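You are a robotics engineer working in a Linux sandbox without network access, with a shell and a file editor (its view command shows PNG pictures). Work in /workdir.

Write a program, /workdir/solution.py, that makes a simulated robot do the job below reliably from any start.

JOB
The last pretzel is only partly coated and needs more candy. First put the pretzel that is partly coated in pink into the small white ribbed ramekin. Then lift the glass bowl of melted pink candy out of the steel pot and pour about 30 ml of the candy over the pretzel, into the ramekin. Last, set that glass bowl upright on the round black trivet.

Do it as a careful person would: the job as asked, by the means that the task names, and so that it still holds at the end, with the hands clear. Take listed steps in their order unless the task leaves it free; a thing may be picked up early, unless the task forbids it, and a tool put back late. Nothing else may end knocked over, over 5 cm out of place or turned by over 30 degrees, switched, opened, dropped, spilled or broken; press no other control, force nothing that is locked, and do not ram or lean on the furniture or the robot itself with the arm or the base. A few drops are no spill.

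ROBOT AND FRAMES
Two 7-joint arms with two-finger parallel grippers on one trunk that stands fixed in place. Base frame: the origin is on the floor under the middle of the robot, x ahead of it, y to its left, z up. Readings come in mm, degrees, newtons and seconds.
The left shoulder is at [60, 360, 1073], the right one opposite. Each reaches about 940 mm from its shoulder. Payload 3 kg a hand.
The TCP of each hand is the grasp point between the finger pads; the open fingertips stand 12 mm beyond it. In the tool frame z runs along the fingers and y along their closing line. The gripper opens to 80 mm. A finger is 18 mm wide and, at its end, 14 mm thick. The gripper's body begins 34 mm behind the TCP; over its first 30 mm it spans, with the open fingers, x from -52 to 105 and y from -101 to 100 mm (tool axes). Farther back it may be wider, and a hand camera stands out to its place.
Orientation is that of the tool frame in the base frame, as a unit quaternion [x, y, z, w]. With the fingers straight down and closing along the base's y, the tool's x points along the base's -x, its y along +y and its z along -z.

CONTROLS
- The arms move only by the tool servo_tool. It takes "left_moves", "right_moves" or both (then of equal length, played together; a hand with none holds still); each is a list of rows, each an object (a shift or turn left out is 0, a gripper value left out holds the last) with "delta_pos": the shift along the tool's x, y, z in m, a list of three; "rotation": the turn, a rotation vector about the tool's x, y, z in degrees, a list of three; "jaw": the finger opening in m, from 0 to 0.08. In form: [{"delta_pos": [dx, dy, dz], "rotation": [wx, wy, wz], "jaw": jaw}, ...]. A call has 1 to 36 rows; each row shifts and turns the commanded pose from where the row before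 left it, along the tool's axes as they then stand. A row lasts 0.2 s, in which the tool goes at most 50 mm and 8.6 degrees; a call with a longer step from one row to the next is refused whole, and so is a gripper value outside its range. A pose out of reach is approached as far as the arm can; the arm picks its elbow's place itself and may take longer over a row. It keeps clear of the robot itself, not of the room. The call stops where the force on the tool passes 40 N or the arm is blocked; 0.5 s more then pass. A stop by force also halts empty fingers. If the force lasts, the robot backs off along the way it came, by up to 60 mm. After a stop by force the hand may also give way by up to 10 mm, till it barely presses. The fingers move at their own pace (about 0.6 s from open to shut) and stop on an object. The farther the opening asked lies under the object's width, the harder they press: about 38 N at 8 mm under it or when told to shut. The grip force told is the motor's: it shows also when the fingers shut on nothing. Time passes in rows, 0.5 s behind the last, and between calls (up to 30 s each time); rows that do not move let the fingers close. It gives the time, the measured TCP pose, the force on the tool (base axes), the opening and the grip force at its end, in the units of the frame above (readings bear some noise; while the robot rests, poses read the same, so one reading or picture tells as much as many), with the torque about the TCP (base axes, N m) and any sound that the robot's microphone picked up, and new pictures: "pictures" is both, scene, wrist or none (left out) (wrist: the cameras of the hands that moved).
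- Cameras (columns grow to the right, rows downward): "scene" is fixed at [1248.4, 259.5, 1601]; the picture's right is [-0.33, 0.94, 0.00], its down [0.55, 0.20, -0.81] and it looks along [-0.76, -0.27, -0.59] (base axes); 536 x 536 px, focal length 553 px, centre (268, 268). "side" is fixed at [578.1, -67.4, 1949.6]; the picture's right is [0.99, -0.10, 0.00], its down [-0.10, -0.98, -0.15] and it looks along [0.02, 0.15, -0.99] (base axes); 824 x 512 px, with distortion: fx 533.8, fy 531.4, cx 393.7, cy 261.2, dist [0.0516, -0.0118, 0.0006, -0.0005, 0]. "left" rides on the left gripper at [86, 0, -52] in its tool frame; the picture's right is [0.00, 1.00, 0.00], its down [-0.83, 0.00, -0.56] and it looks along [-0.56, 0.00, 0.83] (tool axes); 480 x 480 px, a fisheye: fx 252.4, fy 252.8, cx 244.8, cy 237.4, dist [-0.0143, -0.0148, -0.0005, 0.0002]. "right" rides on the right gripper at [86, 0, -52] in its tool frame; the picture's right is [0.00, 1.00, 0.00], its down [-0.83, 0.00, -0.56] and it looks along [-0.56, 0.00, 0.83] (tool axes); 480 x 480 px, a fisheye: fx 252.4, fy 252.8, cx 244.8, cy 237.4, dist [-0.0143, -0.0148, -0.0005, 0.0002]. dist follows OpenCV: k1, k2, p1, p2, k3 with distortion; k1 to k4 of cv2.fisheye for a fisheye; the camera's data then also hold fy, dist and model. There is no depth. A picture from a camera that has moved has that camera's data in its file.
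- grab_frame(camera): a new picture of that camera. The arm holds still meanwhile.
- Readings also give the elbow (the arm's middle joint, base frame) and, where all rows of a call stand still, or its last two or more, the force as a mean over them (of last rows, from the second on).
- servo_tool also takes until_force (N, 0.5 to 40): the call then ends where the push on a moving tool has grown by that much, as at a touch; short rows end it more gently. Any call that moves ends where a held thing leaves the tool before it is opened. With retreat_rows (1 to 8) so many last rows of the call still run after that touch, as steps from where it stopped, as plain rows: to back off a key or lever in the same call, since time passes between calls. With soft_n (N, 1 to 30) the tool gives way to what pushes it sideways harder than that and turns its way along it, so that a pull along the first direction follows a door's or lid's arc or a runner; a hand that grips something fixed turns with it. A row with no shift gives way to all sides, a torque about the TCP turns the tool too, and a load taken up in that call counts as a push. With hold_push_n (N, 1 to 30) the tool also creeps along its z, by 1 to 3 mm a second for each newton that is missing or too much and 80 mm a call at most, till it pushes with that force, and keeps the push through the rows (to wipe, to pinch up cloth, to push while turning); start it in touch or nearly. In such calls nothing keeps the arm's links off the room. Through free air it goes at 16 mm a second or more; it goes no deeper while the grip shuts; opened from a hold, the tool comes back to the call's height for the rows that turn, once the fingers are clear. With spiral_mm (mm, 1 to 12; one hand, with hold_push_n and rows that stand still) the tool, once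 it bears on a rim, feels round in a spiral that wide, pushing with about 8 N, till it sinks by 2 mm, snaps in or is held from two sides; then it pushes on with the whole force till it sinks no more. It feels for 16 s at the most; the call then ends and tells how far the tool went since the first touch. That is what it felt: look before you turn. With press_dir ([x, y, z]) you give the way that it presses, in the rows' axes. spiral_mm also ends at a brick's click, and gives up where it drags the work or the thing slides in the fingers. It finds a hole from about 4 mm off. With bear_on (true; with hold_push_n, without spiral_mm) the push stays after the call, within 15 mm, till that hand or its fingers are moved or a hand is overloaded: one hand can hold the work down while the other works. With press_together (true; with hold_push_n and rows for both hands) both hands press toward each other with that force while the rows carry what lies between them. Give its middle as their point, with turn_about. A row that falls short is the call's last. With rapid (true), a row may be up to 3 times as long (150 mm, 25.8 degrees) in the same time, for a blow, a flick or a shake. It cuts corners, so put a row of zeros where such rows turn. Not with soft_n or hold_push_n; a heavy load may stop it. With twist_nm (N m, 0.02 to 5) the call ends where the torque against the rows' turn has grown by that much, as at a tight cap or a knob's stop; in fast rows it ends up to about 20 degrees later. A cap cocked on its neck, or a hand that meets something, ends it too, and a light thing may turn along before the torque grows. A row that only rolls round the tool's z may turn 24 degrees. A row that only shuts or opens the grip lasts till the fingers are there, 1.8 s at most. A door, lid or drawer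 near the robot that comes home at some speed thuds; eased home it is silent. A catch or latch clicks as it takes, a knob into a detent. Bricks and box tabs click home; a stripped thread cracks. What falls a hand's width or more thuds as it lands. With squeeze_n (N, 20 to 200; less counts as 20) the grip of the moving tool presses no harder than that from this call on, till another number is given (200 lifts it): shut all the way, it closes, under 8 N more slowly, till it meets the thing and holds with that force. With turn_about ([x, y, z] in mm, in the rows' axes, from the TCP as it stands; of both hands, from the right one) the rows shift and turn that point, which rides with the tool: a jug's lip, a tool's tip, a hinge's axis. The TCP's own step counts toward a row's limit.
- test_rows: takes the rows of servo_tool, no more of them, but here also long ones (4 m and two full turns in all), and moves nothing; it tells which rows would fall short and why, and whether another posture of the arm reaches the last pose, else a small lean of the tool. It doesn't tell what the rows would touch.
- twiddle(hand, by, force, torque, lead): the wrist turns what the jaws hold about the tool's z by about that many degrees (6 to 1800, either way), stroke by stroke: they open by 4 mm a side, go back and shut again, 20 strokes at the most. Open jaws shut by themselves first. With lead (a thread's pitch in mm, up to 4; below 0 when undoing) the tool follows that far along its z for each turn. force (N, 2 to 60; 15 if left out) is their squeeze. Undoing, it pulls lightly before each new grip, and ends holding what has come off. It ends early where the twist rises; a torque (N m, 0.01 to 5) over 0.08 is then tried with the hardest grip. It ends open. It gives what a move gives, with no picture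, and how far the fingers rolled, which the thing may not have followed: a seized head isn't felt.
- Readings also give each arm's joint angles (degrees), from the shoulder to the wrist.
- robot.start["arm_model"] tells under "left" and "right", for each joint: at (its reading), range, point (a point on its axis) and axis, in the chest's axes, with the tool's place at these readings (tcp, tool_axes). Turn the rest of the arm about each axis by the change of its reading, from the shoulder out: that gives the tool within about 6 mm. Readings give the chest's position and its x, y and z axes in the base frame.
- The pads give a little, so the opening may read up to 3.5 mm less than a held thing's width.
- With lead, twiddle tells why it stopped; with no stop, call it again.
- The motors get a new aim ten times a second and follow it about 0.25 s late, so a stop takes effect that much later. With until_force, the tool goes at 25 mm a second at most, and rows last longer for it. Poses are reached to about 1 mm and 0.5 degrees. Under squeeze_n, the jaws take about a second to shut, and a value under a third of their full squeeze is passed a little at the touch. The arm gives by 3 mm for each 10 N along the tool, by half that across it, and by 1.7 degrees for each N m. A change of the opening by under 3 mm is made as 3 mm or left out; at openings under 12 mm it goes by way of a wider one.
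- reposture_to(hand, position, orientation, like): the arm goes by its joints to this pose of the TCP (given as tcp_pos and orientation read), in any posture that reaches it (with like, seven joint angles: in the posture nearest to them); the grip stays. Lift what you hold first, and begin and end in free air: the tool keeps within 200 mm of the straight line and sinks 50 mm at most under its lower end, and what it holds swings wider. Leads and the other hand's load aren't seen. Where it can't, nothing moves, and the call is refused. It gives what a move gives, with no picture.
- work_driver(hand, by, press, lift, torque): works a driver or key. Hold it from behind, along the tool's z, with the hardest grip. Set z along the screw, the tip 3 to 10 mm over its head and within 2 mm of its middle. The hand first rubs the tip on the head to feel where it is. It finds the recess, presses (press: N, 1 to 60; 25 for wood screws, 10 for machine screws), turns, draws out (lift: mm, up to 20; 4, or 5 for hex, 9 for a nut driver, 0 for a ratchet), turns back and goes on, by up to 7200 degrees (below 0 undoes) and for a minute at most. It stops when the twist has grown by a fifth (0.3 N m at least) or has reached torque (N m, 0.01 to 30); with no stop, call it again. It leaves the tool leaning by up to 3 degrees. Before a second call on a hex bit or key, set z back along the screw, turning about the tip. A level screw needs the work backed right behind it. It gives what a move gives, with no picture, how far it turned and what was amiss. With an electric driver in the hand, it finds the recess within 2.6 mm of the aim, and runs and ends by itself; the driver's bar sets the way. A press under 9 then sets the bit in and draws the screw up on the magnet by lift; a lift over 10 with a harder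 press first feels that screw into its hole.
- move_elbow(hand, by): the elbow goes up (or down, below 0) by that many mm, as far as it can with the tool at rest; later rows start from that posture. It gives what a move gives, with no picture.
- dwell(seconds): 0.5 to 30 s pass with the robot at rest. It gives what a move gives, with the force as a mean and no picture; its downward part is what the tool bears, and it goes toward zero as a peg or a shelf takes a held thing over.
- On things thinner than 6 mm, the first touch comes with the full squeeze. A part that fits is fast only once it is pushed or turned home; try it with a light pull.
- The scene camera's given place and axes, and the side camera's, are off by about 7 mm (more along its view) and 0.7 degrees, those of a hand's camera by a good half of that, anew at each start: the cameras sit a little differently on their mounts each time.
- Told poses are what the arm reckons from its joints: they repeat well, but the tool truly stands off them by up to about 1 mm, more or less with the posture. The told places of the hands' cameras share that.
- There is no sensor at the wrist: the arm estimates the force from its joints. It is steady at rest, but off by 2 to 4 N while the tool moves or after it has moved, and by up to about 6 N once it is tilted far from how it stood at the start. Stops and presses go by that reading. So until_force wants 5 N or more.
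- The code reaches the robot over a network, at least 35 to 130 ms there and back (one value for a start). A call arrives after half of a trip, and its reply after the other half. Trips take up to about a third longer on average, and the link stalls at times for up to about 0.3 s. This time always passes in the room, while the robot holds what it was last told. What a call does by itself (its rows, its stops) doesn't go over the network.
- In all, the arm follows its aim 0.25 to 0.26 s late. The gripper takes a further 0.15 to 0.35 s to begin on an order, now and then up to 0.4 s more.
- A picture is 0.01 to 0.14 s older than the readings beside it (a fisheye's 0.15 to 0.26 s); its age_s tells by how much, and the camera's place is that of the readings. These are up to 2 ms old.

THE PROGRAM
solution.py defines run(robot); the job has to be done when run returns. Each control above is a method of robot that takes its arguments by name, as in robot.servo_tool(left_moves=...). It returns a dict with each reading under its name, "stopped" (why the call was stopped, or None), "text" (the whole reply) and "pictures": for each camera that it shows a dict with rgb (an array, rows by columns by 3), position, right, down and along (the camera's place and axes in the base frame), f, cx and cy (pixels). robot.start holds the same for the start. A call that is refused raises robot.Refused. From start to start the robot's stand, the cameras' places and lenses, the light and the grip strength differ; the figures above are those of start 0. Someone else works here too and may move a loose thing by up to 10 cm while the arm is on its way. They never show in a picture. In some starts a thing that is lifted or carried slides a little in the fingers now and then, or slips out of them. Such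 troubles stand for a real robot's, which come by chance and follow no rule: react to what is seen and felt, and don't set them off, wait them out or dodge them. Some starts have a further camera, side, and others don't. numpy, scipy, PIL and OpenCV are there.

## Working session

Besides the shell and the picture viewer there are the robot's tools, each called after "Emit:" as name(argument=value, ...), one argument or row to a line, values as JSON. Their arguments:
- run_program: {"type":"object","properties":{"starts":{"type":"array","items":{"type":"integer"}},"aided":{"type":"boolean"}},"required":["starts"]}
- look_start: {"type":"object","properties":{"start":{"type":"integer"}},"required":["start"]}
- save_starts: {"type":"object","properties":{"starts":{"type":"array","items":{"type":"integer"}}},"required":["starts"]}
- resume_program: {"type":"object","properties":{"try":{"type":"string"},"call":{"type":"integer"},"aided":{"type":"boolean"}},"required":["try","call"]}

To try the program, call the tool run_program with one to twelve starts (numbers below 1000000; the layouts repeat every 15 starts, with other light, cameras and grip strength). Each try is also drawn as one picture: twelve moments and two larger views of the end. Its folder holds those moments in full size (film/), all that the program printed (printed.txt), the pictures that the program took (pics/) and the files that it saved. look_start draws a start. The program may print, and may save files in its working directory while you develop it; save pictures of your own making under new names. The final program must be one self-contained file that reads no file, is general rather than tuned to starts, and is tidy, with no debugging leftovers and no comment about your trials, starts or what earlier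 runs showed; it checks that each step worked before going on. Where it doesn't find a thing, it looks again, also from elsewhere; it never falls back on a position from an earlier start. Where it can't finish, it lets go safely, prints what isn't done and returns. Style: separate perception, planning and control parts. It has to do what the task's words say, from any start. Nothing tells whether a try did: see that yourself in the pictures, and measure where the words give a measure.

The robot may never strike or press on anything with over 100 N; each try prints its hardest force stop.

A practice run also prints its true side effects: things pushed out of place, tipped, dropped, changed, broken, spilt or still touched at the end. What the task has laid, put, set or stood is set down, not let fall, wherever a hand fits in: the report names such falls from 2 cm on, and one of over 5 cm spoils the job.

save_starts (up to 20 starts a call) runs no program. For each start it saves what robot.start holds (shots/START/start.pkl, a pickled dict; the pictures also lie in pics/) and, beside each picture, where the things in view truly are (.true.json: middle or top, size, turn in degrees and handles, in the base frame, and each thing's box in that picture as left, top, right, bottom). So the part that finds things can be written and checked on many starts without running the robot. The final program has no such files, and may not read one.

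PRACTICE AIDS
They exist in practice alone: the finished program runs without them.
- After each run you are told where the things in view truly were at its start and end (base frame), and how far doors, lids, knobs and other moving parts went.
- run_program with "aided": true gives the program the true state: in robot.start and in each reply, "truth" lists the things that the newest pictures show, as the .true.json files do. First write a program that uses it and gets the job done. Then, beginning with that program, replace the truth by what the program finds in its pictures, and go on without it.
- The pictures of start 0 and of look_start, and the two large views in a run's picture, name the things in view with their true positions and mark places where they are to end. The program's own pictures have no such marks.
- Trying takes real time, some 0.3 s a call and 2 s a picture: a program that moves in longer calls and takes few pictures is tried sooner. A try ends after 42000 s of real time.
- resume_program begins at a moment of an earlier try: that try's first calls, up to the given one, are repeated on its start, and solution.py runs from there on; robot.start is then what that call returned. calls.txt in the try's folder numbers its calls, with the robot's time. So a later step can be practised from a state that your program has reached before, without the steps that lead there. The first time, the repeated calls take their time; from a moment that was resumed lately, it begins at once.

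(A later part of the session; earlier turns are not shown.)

View /workdir/v/all_scene.png

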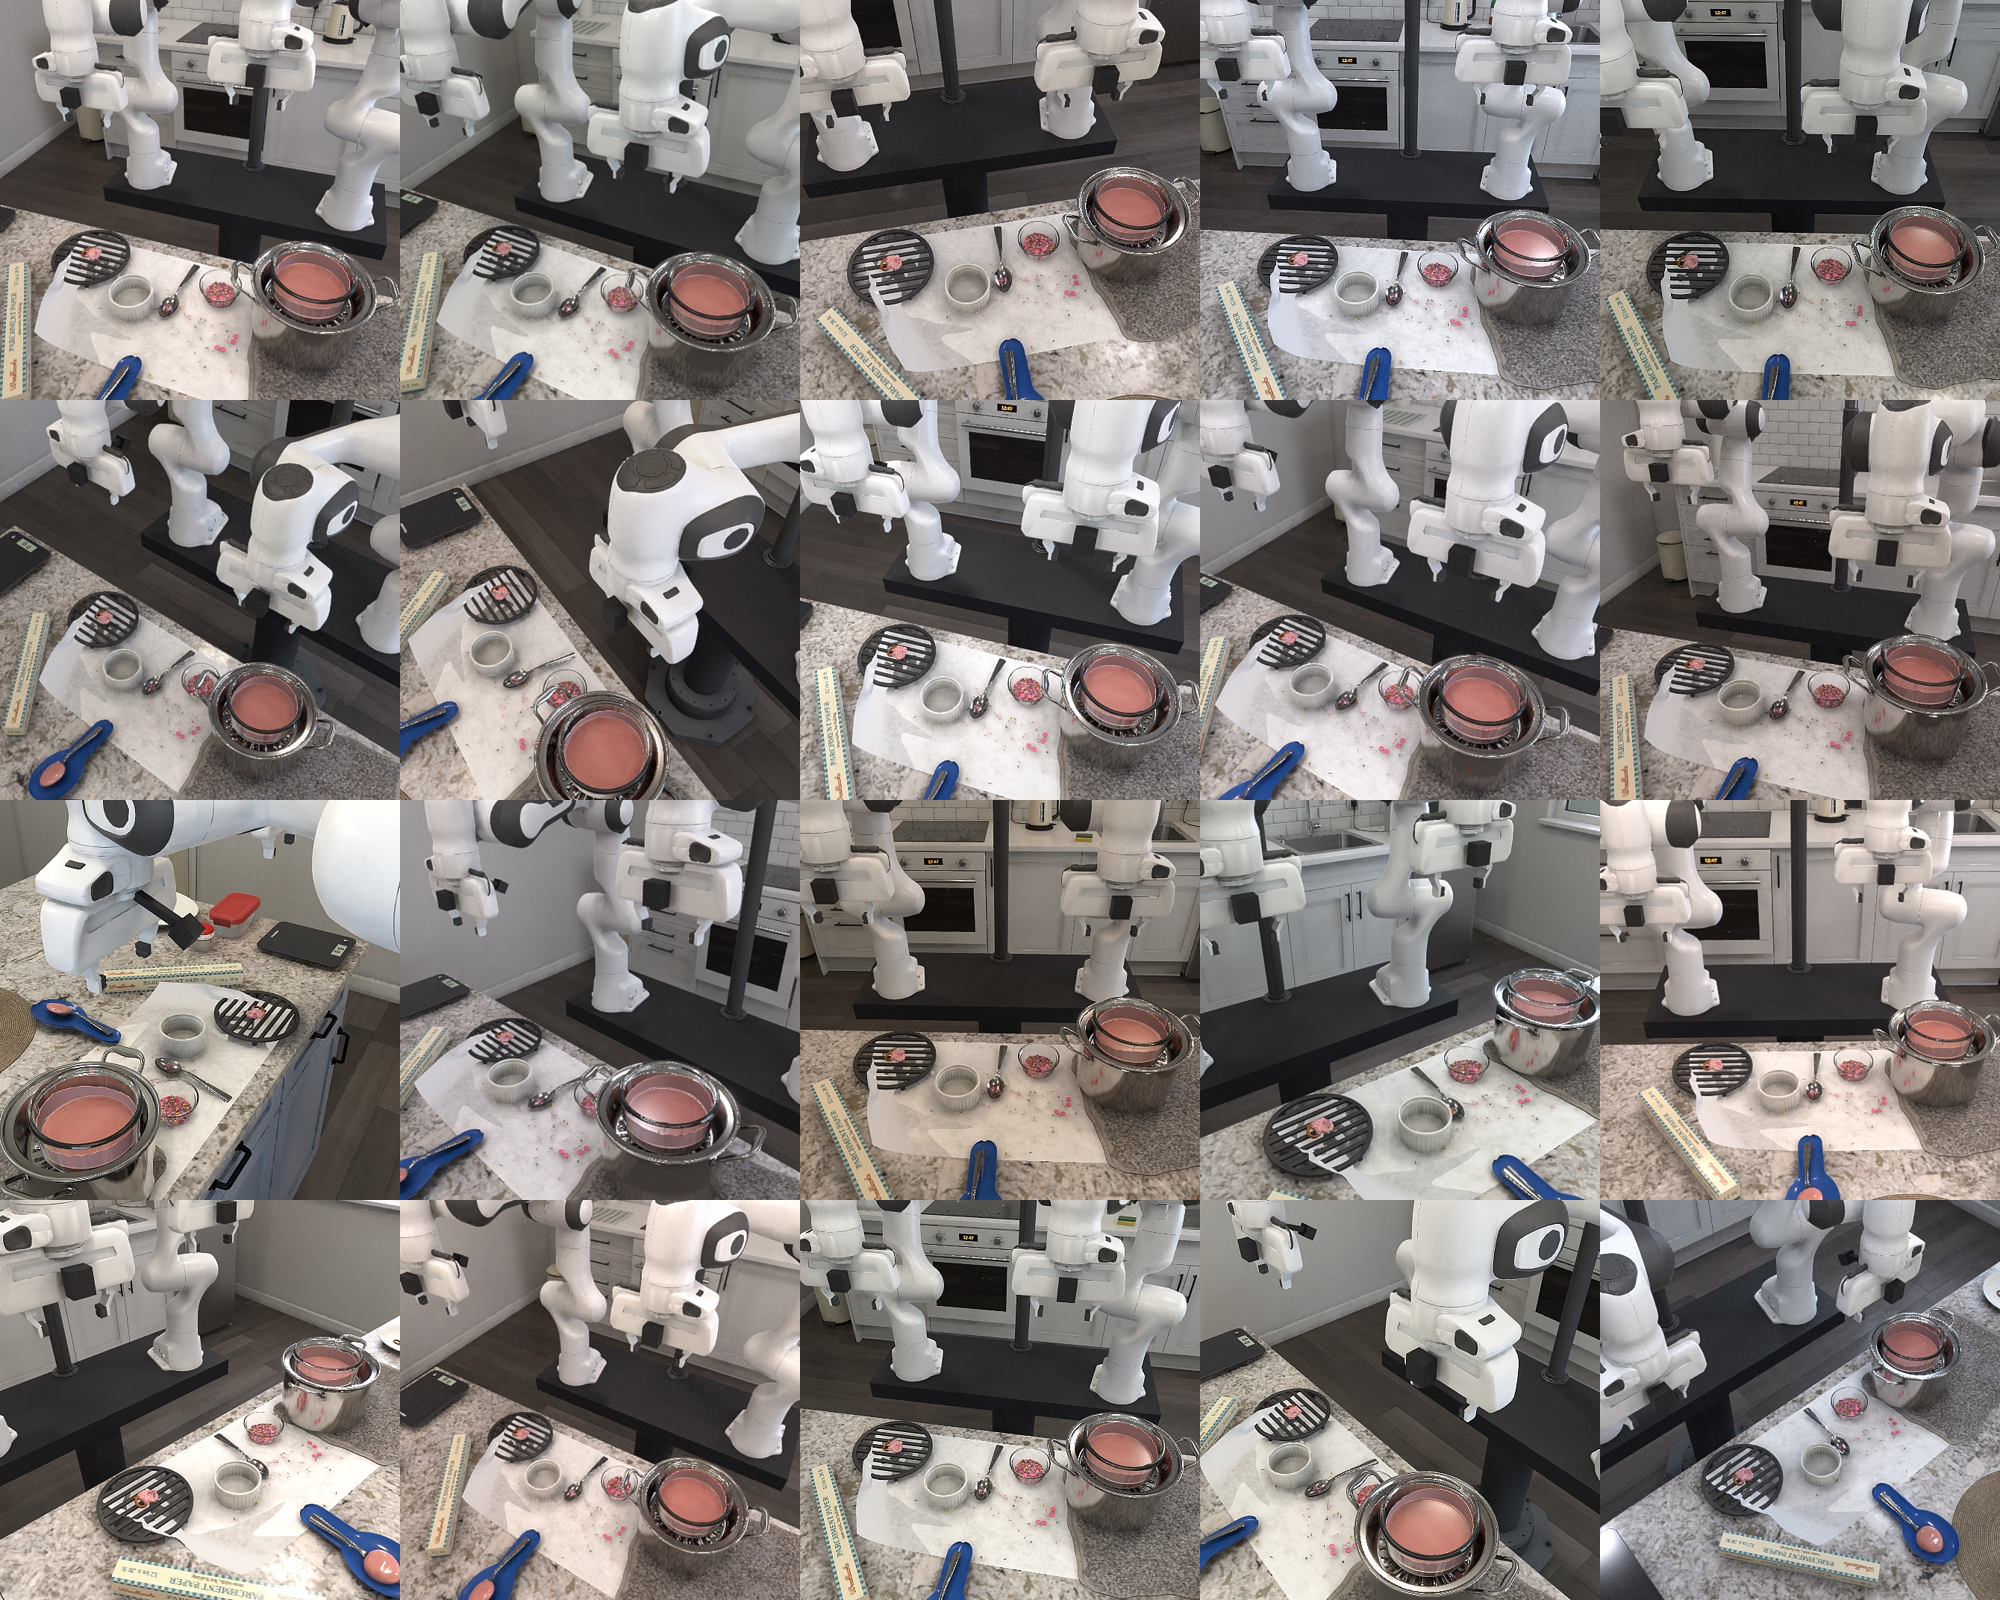

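View /workdir/v/all_side.png

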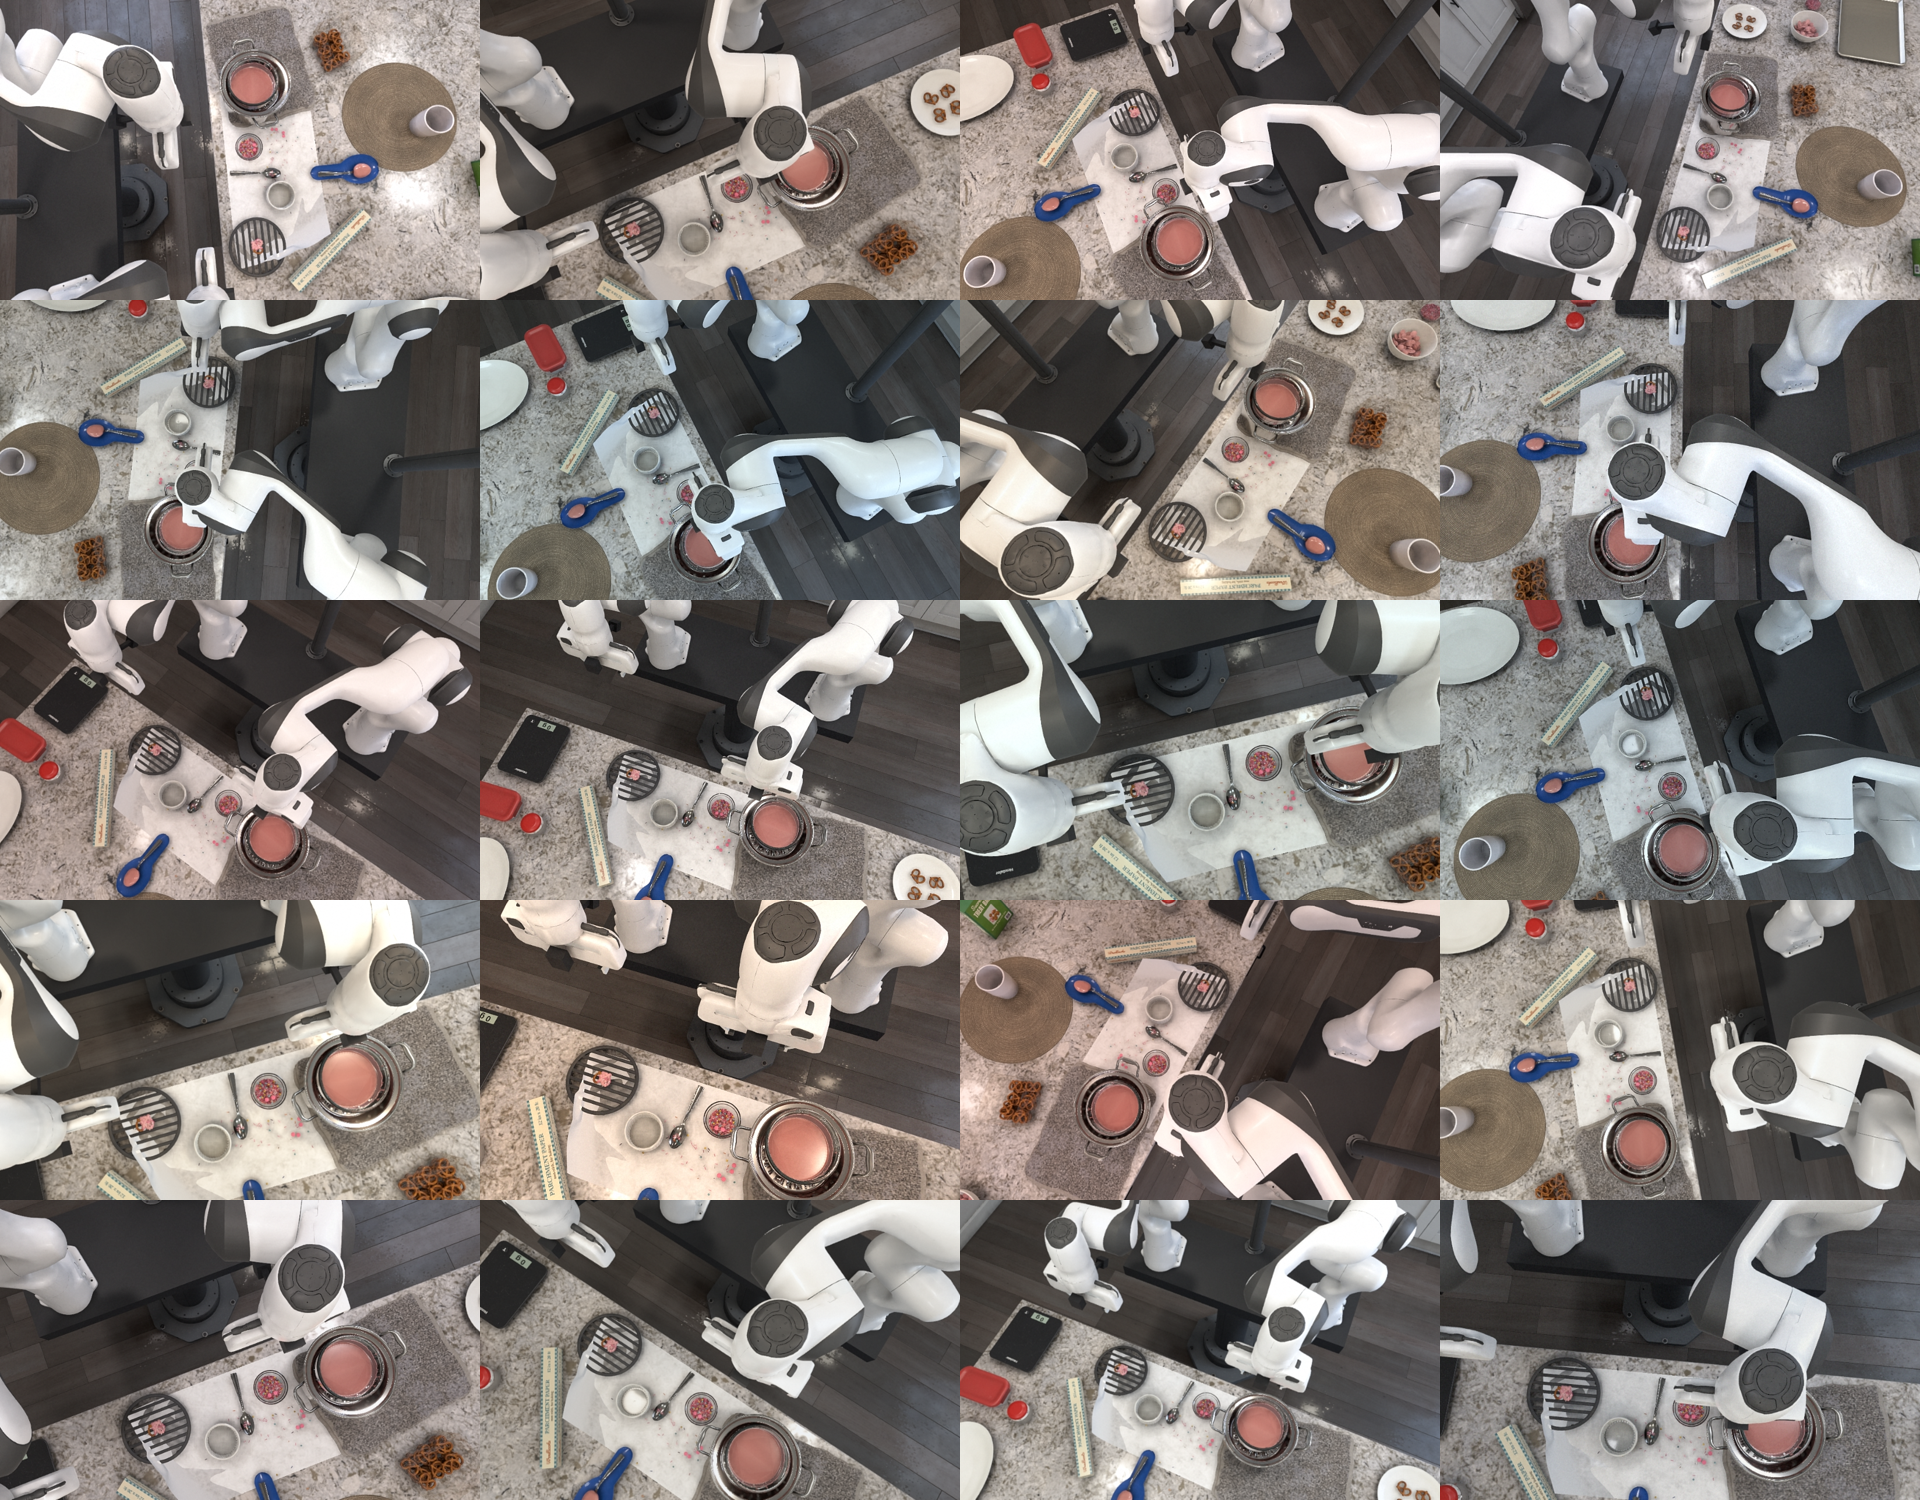

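```bash
cd /workdir; mkdir -p dev; cat > dev/base.py <<'E'
import numpy as np, cv2, pickle
from scipy.spatial.transform import Rotation as Rot

CAM_IN_TOOL = np.array([86., 0., -52.])
DOWN = np.array([[-1., 0, 0], [0, 1, 0], [0, 0, -1]])

def unit(v):
    v = np.asarray(v, float); return v / np.linalg.norm(v)
def rot(axis, deg):
    return Rot.from_rotvec(unit(axis) * np.radians(deg)).as_matrix()
def rz(d): return rot([0,0,1], d)

class Arm:
    def __init__(s, robot, side, state):
        s.robot, s.side, s.state = robot, side, state
    @property
    def pos(s): return np.array(s.state[s.side + '_tcp_pos'], float)
    @property
    def R(s): return Rot.from_quat(s.state[s.side + '_orientation']).as_matrix()
    def rows(s, poses, jaw=None, step=40., turn=7., start=None):
        p, R = start or (s.pos, s.R)
        out = []
        for q, Q in poses:
            q = np.asarray(q, float)
            rv = Rot.from_matrix(R.T @ Q).as_rotvec()
            n = max(1, int(np.ceil(np.linalg.norm(q - p) / step)), int(np.ceil(np.degrees(np.linalg.norm(rv)) / turn)))
            d = (q - p) / n
            for i in range(n):
                row = {'delta_pos': (R.T @ d / 1000).tolist(), 'rotation': np.degrees(rv / n).tolist()}
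                if jaw is not None: row['jaw'] = jaw / 1000
                out.append(row)
                R = R @ Rot.from_rotvec(rv / n).as_matrix()
            p = q
        return out
    def play(s, rows, **kw):
        for i in range(0, len(rows), 36):
            k = dict(kw)
            if i + 36 < len(rows): k.pop('pictures', None)
            r = s.robot.servo_tool(**{s.side + '_moves': rows[i:i + 36]}, **k)
            s.state.update({a: b for a, b in r.items()})
            if r['stopped']:
                print('STOPPED', r['stopped']); break
        return r
    def go(s, p, R=None, jaw=None, step=40., turn=7., **kw):
        R = s.R if R is None else R
        r = s.play(s.rows([(p, R)], jaw, step, turn), **kw)
        print(s.side, 'go', np.round(p,1), '->', s.pos, 'rot err %.2f' % np.degrees(Rot.from_matrix(s.R.T @ R).magnitude()), 'F', r[s.side+'_wrist_force'], 'T', r[s.side+'_wrist_torque'], 'gap', r[s.side+'_finger_gap'], r[s.side+'_gripper_force'], 'J', r[s.side+'_joint angles'], 't', r['time_s'])
        return r
    def jaw(s, w, n=1, **kw):
        return s.play([{'jaw': w / 1000}] * n, **kw)

def truth(r):
    return {t['name']: t for t in r.get('truth', [])}

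_n = [0]
def keep(r, tag):
    for c, p in r['pictures'].items():
        pickle.dump(dict(p, truth=r.get('truth')), open('k_%s_%s.pkl' % (tag, c), 'wb'))
E
cat > dev/e1.py <<'E'
def run(robot):
    st = dict(robot.start)
    L, R = Arm(robot, 'left', st), Arm(robot, 'right', st)
    print(type(robot.start['truth']), robot.start['truth'] if not isinstance(robot.start['truth'], list) else len(robot.start['truth']))
    T = truth(robot.start)
    b = np.array(T['glass dipping bowl']['centre']); k = np.array(T['ramekin']['centre']); pz = np.array(T['pink dipped pretzel']['centre'])
    r = L.go([b[0], b[1], 1200], DOWN, pictures='wrist'); keep(r, 'b1'); print(r['text']); print(r.keys())
    r = L.go([b[0]-20, b[1], 1125], DOWN, pictures='wrist'); keep(r, 'b2')
    r = L.go([b[0]+40, b[1], 1170], rot([0,1,0], 20) @ DOWN, pictures='wrist'); keep(r, 'b3')
    r = L.go([b[0]-130, b[1], 1130], rot([0,1,0], -25) @ DOWN, pictures='wrist'); keep(r, 'b4')
    r = R.go([pz[0], pz[1], 1060], DOWN, pictures='wrist'); keep(r, 'p1')
    r = R.go([pz[0], pz[1], 980], DOWN, pictures='wrist'); keep(r, 'p2')
    r = R.go([pz[0]+40, pz[1], 1000], rot([0,1,0], 25) @ DOWN, pictures='wrist'); keep(r, 'p3')
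    r = R.go([k[0], k[1], 1060], DOWN, pictures='wrist'); keep(r, 'r1')
    r = R.go([k[0], k[1], 1000], DOWN, pictures='wrist'); keep(r, 'r2')
    r = robot.grab_frame(camera='scene'); print(r.keys(), r['text'])
E
cat dev/base.py dev/e1.py > solution.py
```

```text
(no output)
```

Emit:
run_program(
  starts=[1],
  aided=true,
)

```text
start 1: the program ran to its end; ended at 14 s after 10 calls; force stops 0; side effects: none; picture: runs/002_start1/film.png
truly, at the start (base frame, mm): pink dipped pretzel middle [560.0, -209.0, 937.0], turned -90.0 degrees; ramekin middle [650.0, -60.0, 938.0], turned -90.0 degrees; glass dipping bowl middle [590.0, 277.0, 1038.0], turned -90.0 degrees; trivet middle [560.0, -210.0, 924.0], turned -90.0 degrees; steamer insert middle [599.0, 280.0, 1025.0], turned -79.0 degrees; small glass bowl middle [568.0, 105.0, 934.0], turned -90.0 degrees; steel pot middle [598.0, 280.0, 988.0], turned -80.0 degrees; ribbed spoon middle [581.0, 20.0, 923.0], turned -6.0 degrees; parchment sheet middle [641.0, 26.0, 917.0], its own corners [[489.0, 300.0, 915.0], [496.0, -271.0, 926.0], [791.0, -192.0, 945.0], [794.0, 300.0, 915.0]], 99% lying open; parchment box lid middle [783.0, -237.0, 956.0], turned to -0.0 degrees (shut 0.0, open 150.0); parchment paper box middle [783.0, -237.0, 935.0], turned -143.0 degrees; dial middle [820.0, -430.0, 963.0], turned to 0.0 degrees (shut 0.0, open 355.0); kitchen scale middle [585.0, -565.0, 924.0], turned -90.0 degrees; kitchen towel middle [639.0, 395.0, 917.0], its own corners [[473.0, 566.0, 917.0], [519.0, 198.0, 917.0], [803.0, 224.0, 917.0], [765.0, 588.0, 917.0]], 100% lying open; kitchen timer middle [820.0, -430.0, 932.0], turned -105.0 degrees; kitchen scale tare button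 middle [499.0, -620.0, 934.0], slid to -0.0 (shut 0.0, open 2.0)
truly, at the end (base frame, mm): pink dipped pretzel middle [560.0, -209.0, 937.0], turned -90.0 degrees; ramekin middle [650.0, -60.0, 938.0], turned -90.0 degrees; glass dipping bowl middle [590.0, 277.0, 1038.0], turned -90.0 degrees; trivet middle [560.0, -210.0, 924.0], turned -90.0 degrees; parchment sheet middle [641.0, 26.0, 918.0], its own corners [[489.0, 300.0, 915.0], [496.0, -271.0, 926.0], [787.0, -187.0, 954.0], [794.0, 300.0, 915.0]], 99% lying open; ribbed spoon middle [581.0, 20.0, 923.0], turned -6.0 degrees; steamer insert middle [599.0, 280.0, 1025.0], turned -79.0 degrees; small glass bowl middle [568.0, 105.0, 934.0], turned -90.0 degrees; steel pot middle [598.0, 280.0, 988.0], turned -80.0 degrees; parchment box lid middle [783.0, -237.0, 956.0], turned to -0.0 degrees (shut 0.0, open 150.0); parchment paper box middle [783.0, -237.0, 935.0], turned -143.0 degrees; spoon rest middle [870.0, 0.0, 929.0], turned 0.0 degrees; third island drawer middle [683.0, 69.0, 778.0], slid to 0.0 (shut 0.0, open 420.0); candy-coated spoon middle [868.0, -8.0, 934.0], turned 1.0 degrees; kitchen towel middle [639.0, 395.0, 917.0], its own corners [[473.0, 566.0, 917.0], [519.0, 198.0, 917.0], [803.0, 224.0, 917.0], [765.0, 588.0, 917.0]], 100% lying open; dial middle [820.0, -430.0, 963.0], turned to 0.0 degrees (shut 0.0, open 355.0)
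truly, parts that move: parchment box lid turns from 0 (shut) to 150 (open) degrees: -0 at the start, -0 to -0 on the way, -0 at the end; dial turns from 0 (shut) to 355 (open) degrees: 0 at the start, 0 to 0 on the way, 0 at the end; kitchen scale tare button slides from 0 (shut) to 2 (open) mm: -0 at the start, -0 to -0 on the way, -0 at the end; fourth island drawer slides from 0 (shut) to 420 (open) mm: 0 at the start, 0 to 0 on the way, 0 at the end; third island drawer slides from 0 (shut) to 420 (open) mm: 0 at the start, 0 to 0 on the way, 0 at the end
r_force: 0.2
left_joint angles: [11.0, -4.7, -2.2, 105.0, 0.0, 79.7, 8.8]
left_elbow: [116.0, 352.1, 1395.1]
right_tcp_pos: [543.5, -296.4, 1231.7]
right_orientation: [0.001, 1.0, 0.0, 0.0]
right_wrist_force: [0.2, 0.5, 0.3]
right_wrist_torque: [0.08, 0.08, 0.01]
right_finger_gap: 80.1
right_gripper_force: 0.1
right_joint angles: [4.1, -13.1, 3.1, 109.5, 0.7, 83.5, 7.0]
right_elbow: [68.0, -354.9, 1399.0]
left joints allow a turn about the tool's z of: [210.0, -110.0]
chest position: [-0.1, -0.1, 1072.9]
chest axes: [[1.0, 0.0, 0.0001], [0.0, 1.0, 0.0002], [-0.0001, -0.0002, 1.0]]
dict_keys(['stopped', 'text', 'time_s', 'left_tcp_pos', 'left_orientation', 'left_wrist_force', 'left_wrist_torque', 'left_finger_gap', 'left_gripper_force', 'left_joint angles', 'left_elbow', 'right_tcp_pos', 'right_orientation', 'right_wrist_force', 'right_wrist_torque', 'right_finger_gap', 'right_gripper_force', 'right_joint angles', 'right_elbow', "left joints allow a turn about the tool's z of", 'chest position', 'chest axes', 'truth', 'pictures'])
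left go [ 570.  277. 1125.] -> [ 569.8  277.3 1124.7] rot err 0.11 F [-0.7, -0.8, -0.5] T [0.14, -0.14, -0.03] gap 80.1 0.1 J [11.1, -7.4, -1.7, 119.1, -0.3, 68.2, 9.4] t 2.4
left go [ 630.  277. 1170.] -> [ 629.3  277.5 1170.1] rot err 0.30 F [1.3, -0.6, -1.0] T [0.11, 0.05, -0.19] gap 80.1 0.1 J [9.5, 17.4, -2.7, 78.2, 3.0, 104.5, 7.1] t 4.3
left go [ 460.  277. 1130.] -> [ 461.5  275.8 1129.6] rot err 0.36 F [-2.6, 1.0, -1.0] T [-0.02, -0.32, -0.05] gap 80.1 0.1 J [10.5, -39.7, 2.6, 154.7, -5.2, 40.7, 15.9] t 7.0
right go [ 560. -209. 1060.] -> [ 559.9 -209.1 1060.7] rot err 0.16 F [-0.1, -0.3, -0.1] T [0.08, -0.23, -0.06] gap 80.1 0.1 J [7.9, -3.6, 8.8, 124.4, 0.6, 59.1, 16.5] t 8.6
right go [ 560. -209.  980.] -> [ 560.1 -209.   979.1] rot err 0.00 F [0.8, 0.3, 0.0] T [-0.03, 0.05, 0.16] gap 80.1 0.0 J [7.9, 2.5, 8.9, 130.1, -0.5, 47.4, 17.2] t 9.8
right go [ 600. -209. 1000.] -> [ 599.9 -208.8 1000.8] rot err 0.21 F [-0.1, 1.0, 0.1] T [-0.04, -0.13, 0.09] gap 80.1 0.0 J [6.5, 21.2, 8.1, 98.0, 3.2, 85.5, 13.8] t 11.1
right go [ 650.  -60. 1060.] -> [ 649.8  -60.6 1059.8] rot err 0.16 F [0.3, 0.3, -0.8] T [0.02, -0.17, 0.02] gap 80.1 0.1 J [17.4, 20.7, 11.2, 92.6, -4.3, 67.1, 29.4] t 12.7
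right go [ 650.  -60. 1000.] -> [ 649.5  -59.4 1000.5] rot err 0.34 F [-0.8, 1.6, -0.9] T [-0.1, -0.06, 0.04] gap 80.1 0.0 J [17.6, 23.6, 10.9, 97.2, -4.9, 59.5, 29.8] t 13.7
dict_keys(['stopped', 'text', 'taken', 'truth', 'pictures']) taken
```

```bash
cd /workdir; ls runs/002_start1 runs/002_start1/pics; cat runs/002_start1/calls.txt; head -5 runs/002_start1/printed.txt | cut -c1-600; cat > dev/mont.py <<'E'
import sys, numpy as np
from PIL import Image, ImageDraw
# usage: mont.py out cols scale [crop=l,t,r,b] files...
out, cols, sc = sys.argv[1], int(sys.argv[2]), float(sys.argv[3]); fs = sys.argv[4:]
crop=None
if fs[0].startswith('crop='): crop=tuple(map(int,fs[0][5:].split(','))); fs=fs[1:]
ims = [Image.open(f).convert('RGB') for f in fs]
if crop: ims=[i.crop(crop) for i in ims]
ims = [i.resize((int(i.width*sc), int(i.height*sc)), Image.BICUBIC) for i in ims]
w, h = max(i.width for i in ims), max(i.height for i in ims)
W = Image.new('RGB', (w*cols, h*((len(ims)+cols-1)//cols)))
for k, i in enumerate(ims):
    ImageDraw.Draw(i).text((3,3), fs[k].split('/')[-1], fill=(255,255,0))
    W.paste(i, ((k%cols)*w, (k//cols)*h))
W.save(out)
E
python3 dev/mont.py v/a.png 2 1.8 runs/002_start1/pics/00[1-4]_left.png;  python3 dev/mont.py v/b.png 2 1.8 runs/002_start1/pics/00[6-9]_right.png
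```

```text
runs/002_start1:
calls.txt
film
film.png
k_b1_left.pkl
k_b2_left.pkl
k_b3_left.pkl
k_b4_left.pkl
k_p1_right.pkl
k_p2_right.pkl
k_p3_right.pkl
k_r1_right.pkl
k_r2_right.pkl
pics
printed.txt
solution.py

runs/002_start1/pics:
000_left.json
000_left.png
000_right.json
000_right.png
000_scene.json
000_scene.png
000_side.json
000_side.png
001_left.json
001_left.png
002_left.json
002_left.png
003_left.json
003_left.png
004_left.json
004_left.png
006_right.json
006_right.png
007_right.json
007_right.png
008_right.json
008_right.png
009_right.json
009_right.png
011_right.json
011_right.png
012_scene.json
012_scene.png
1 1.4 s servo_tool
2 2.4 s servo_tool
3 4.3 s servo_tool
4 7.0 s servo_tool
5 8.6 s servo_tool
6 9.8 s servo_tool
7 11.1 s servo_tool
8 12.7 s servo_tool
9 13.7 s servo_tool
10 13.8 s grab_frame
<class 'list'> 16
left go [ 590.  277. 1200.] -> [ 590.3  277.4 1200.3] rot err 0.16 F [-0.6, -1.9, -0.4] T [0.19, -0.25, -0.12] gap 80.1 0.2 J [11.0, -4.7, -2.2, 105.0, 0.0, 79.7, 8.8] t 1.4
time_s: 1.4
left_tcp_pos: [590.3, 277.4, 1200.3]
left_orientation: [0.001, 1.0, -0.001, 0.0]
```

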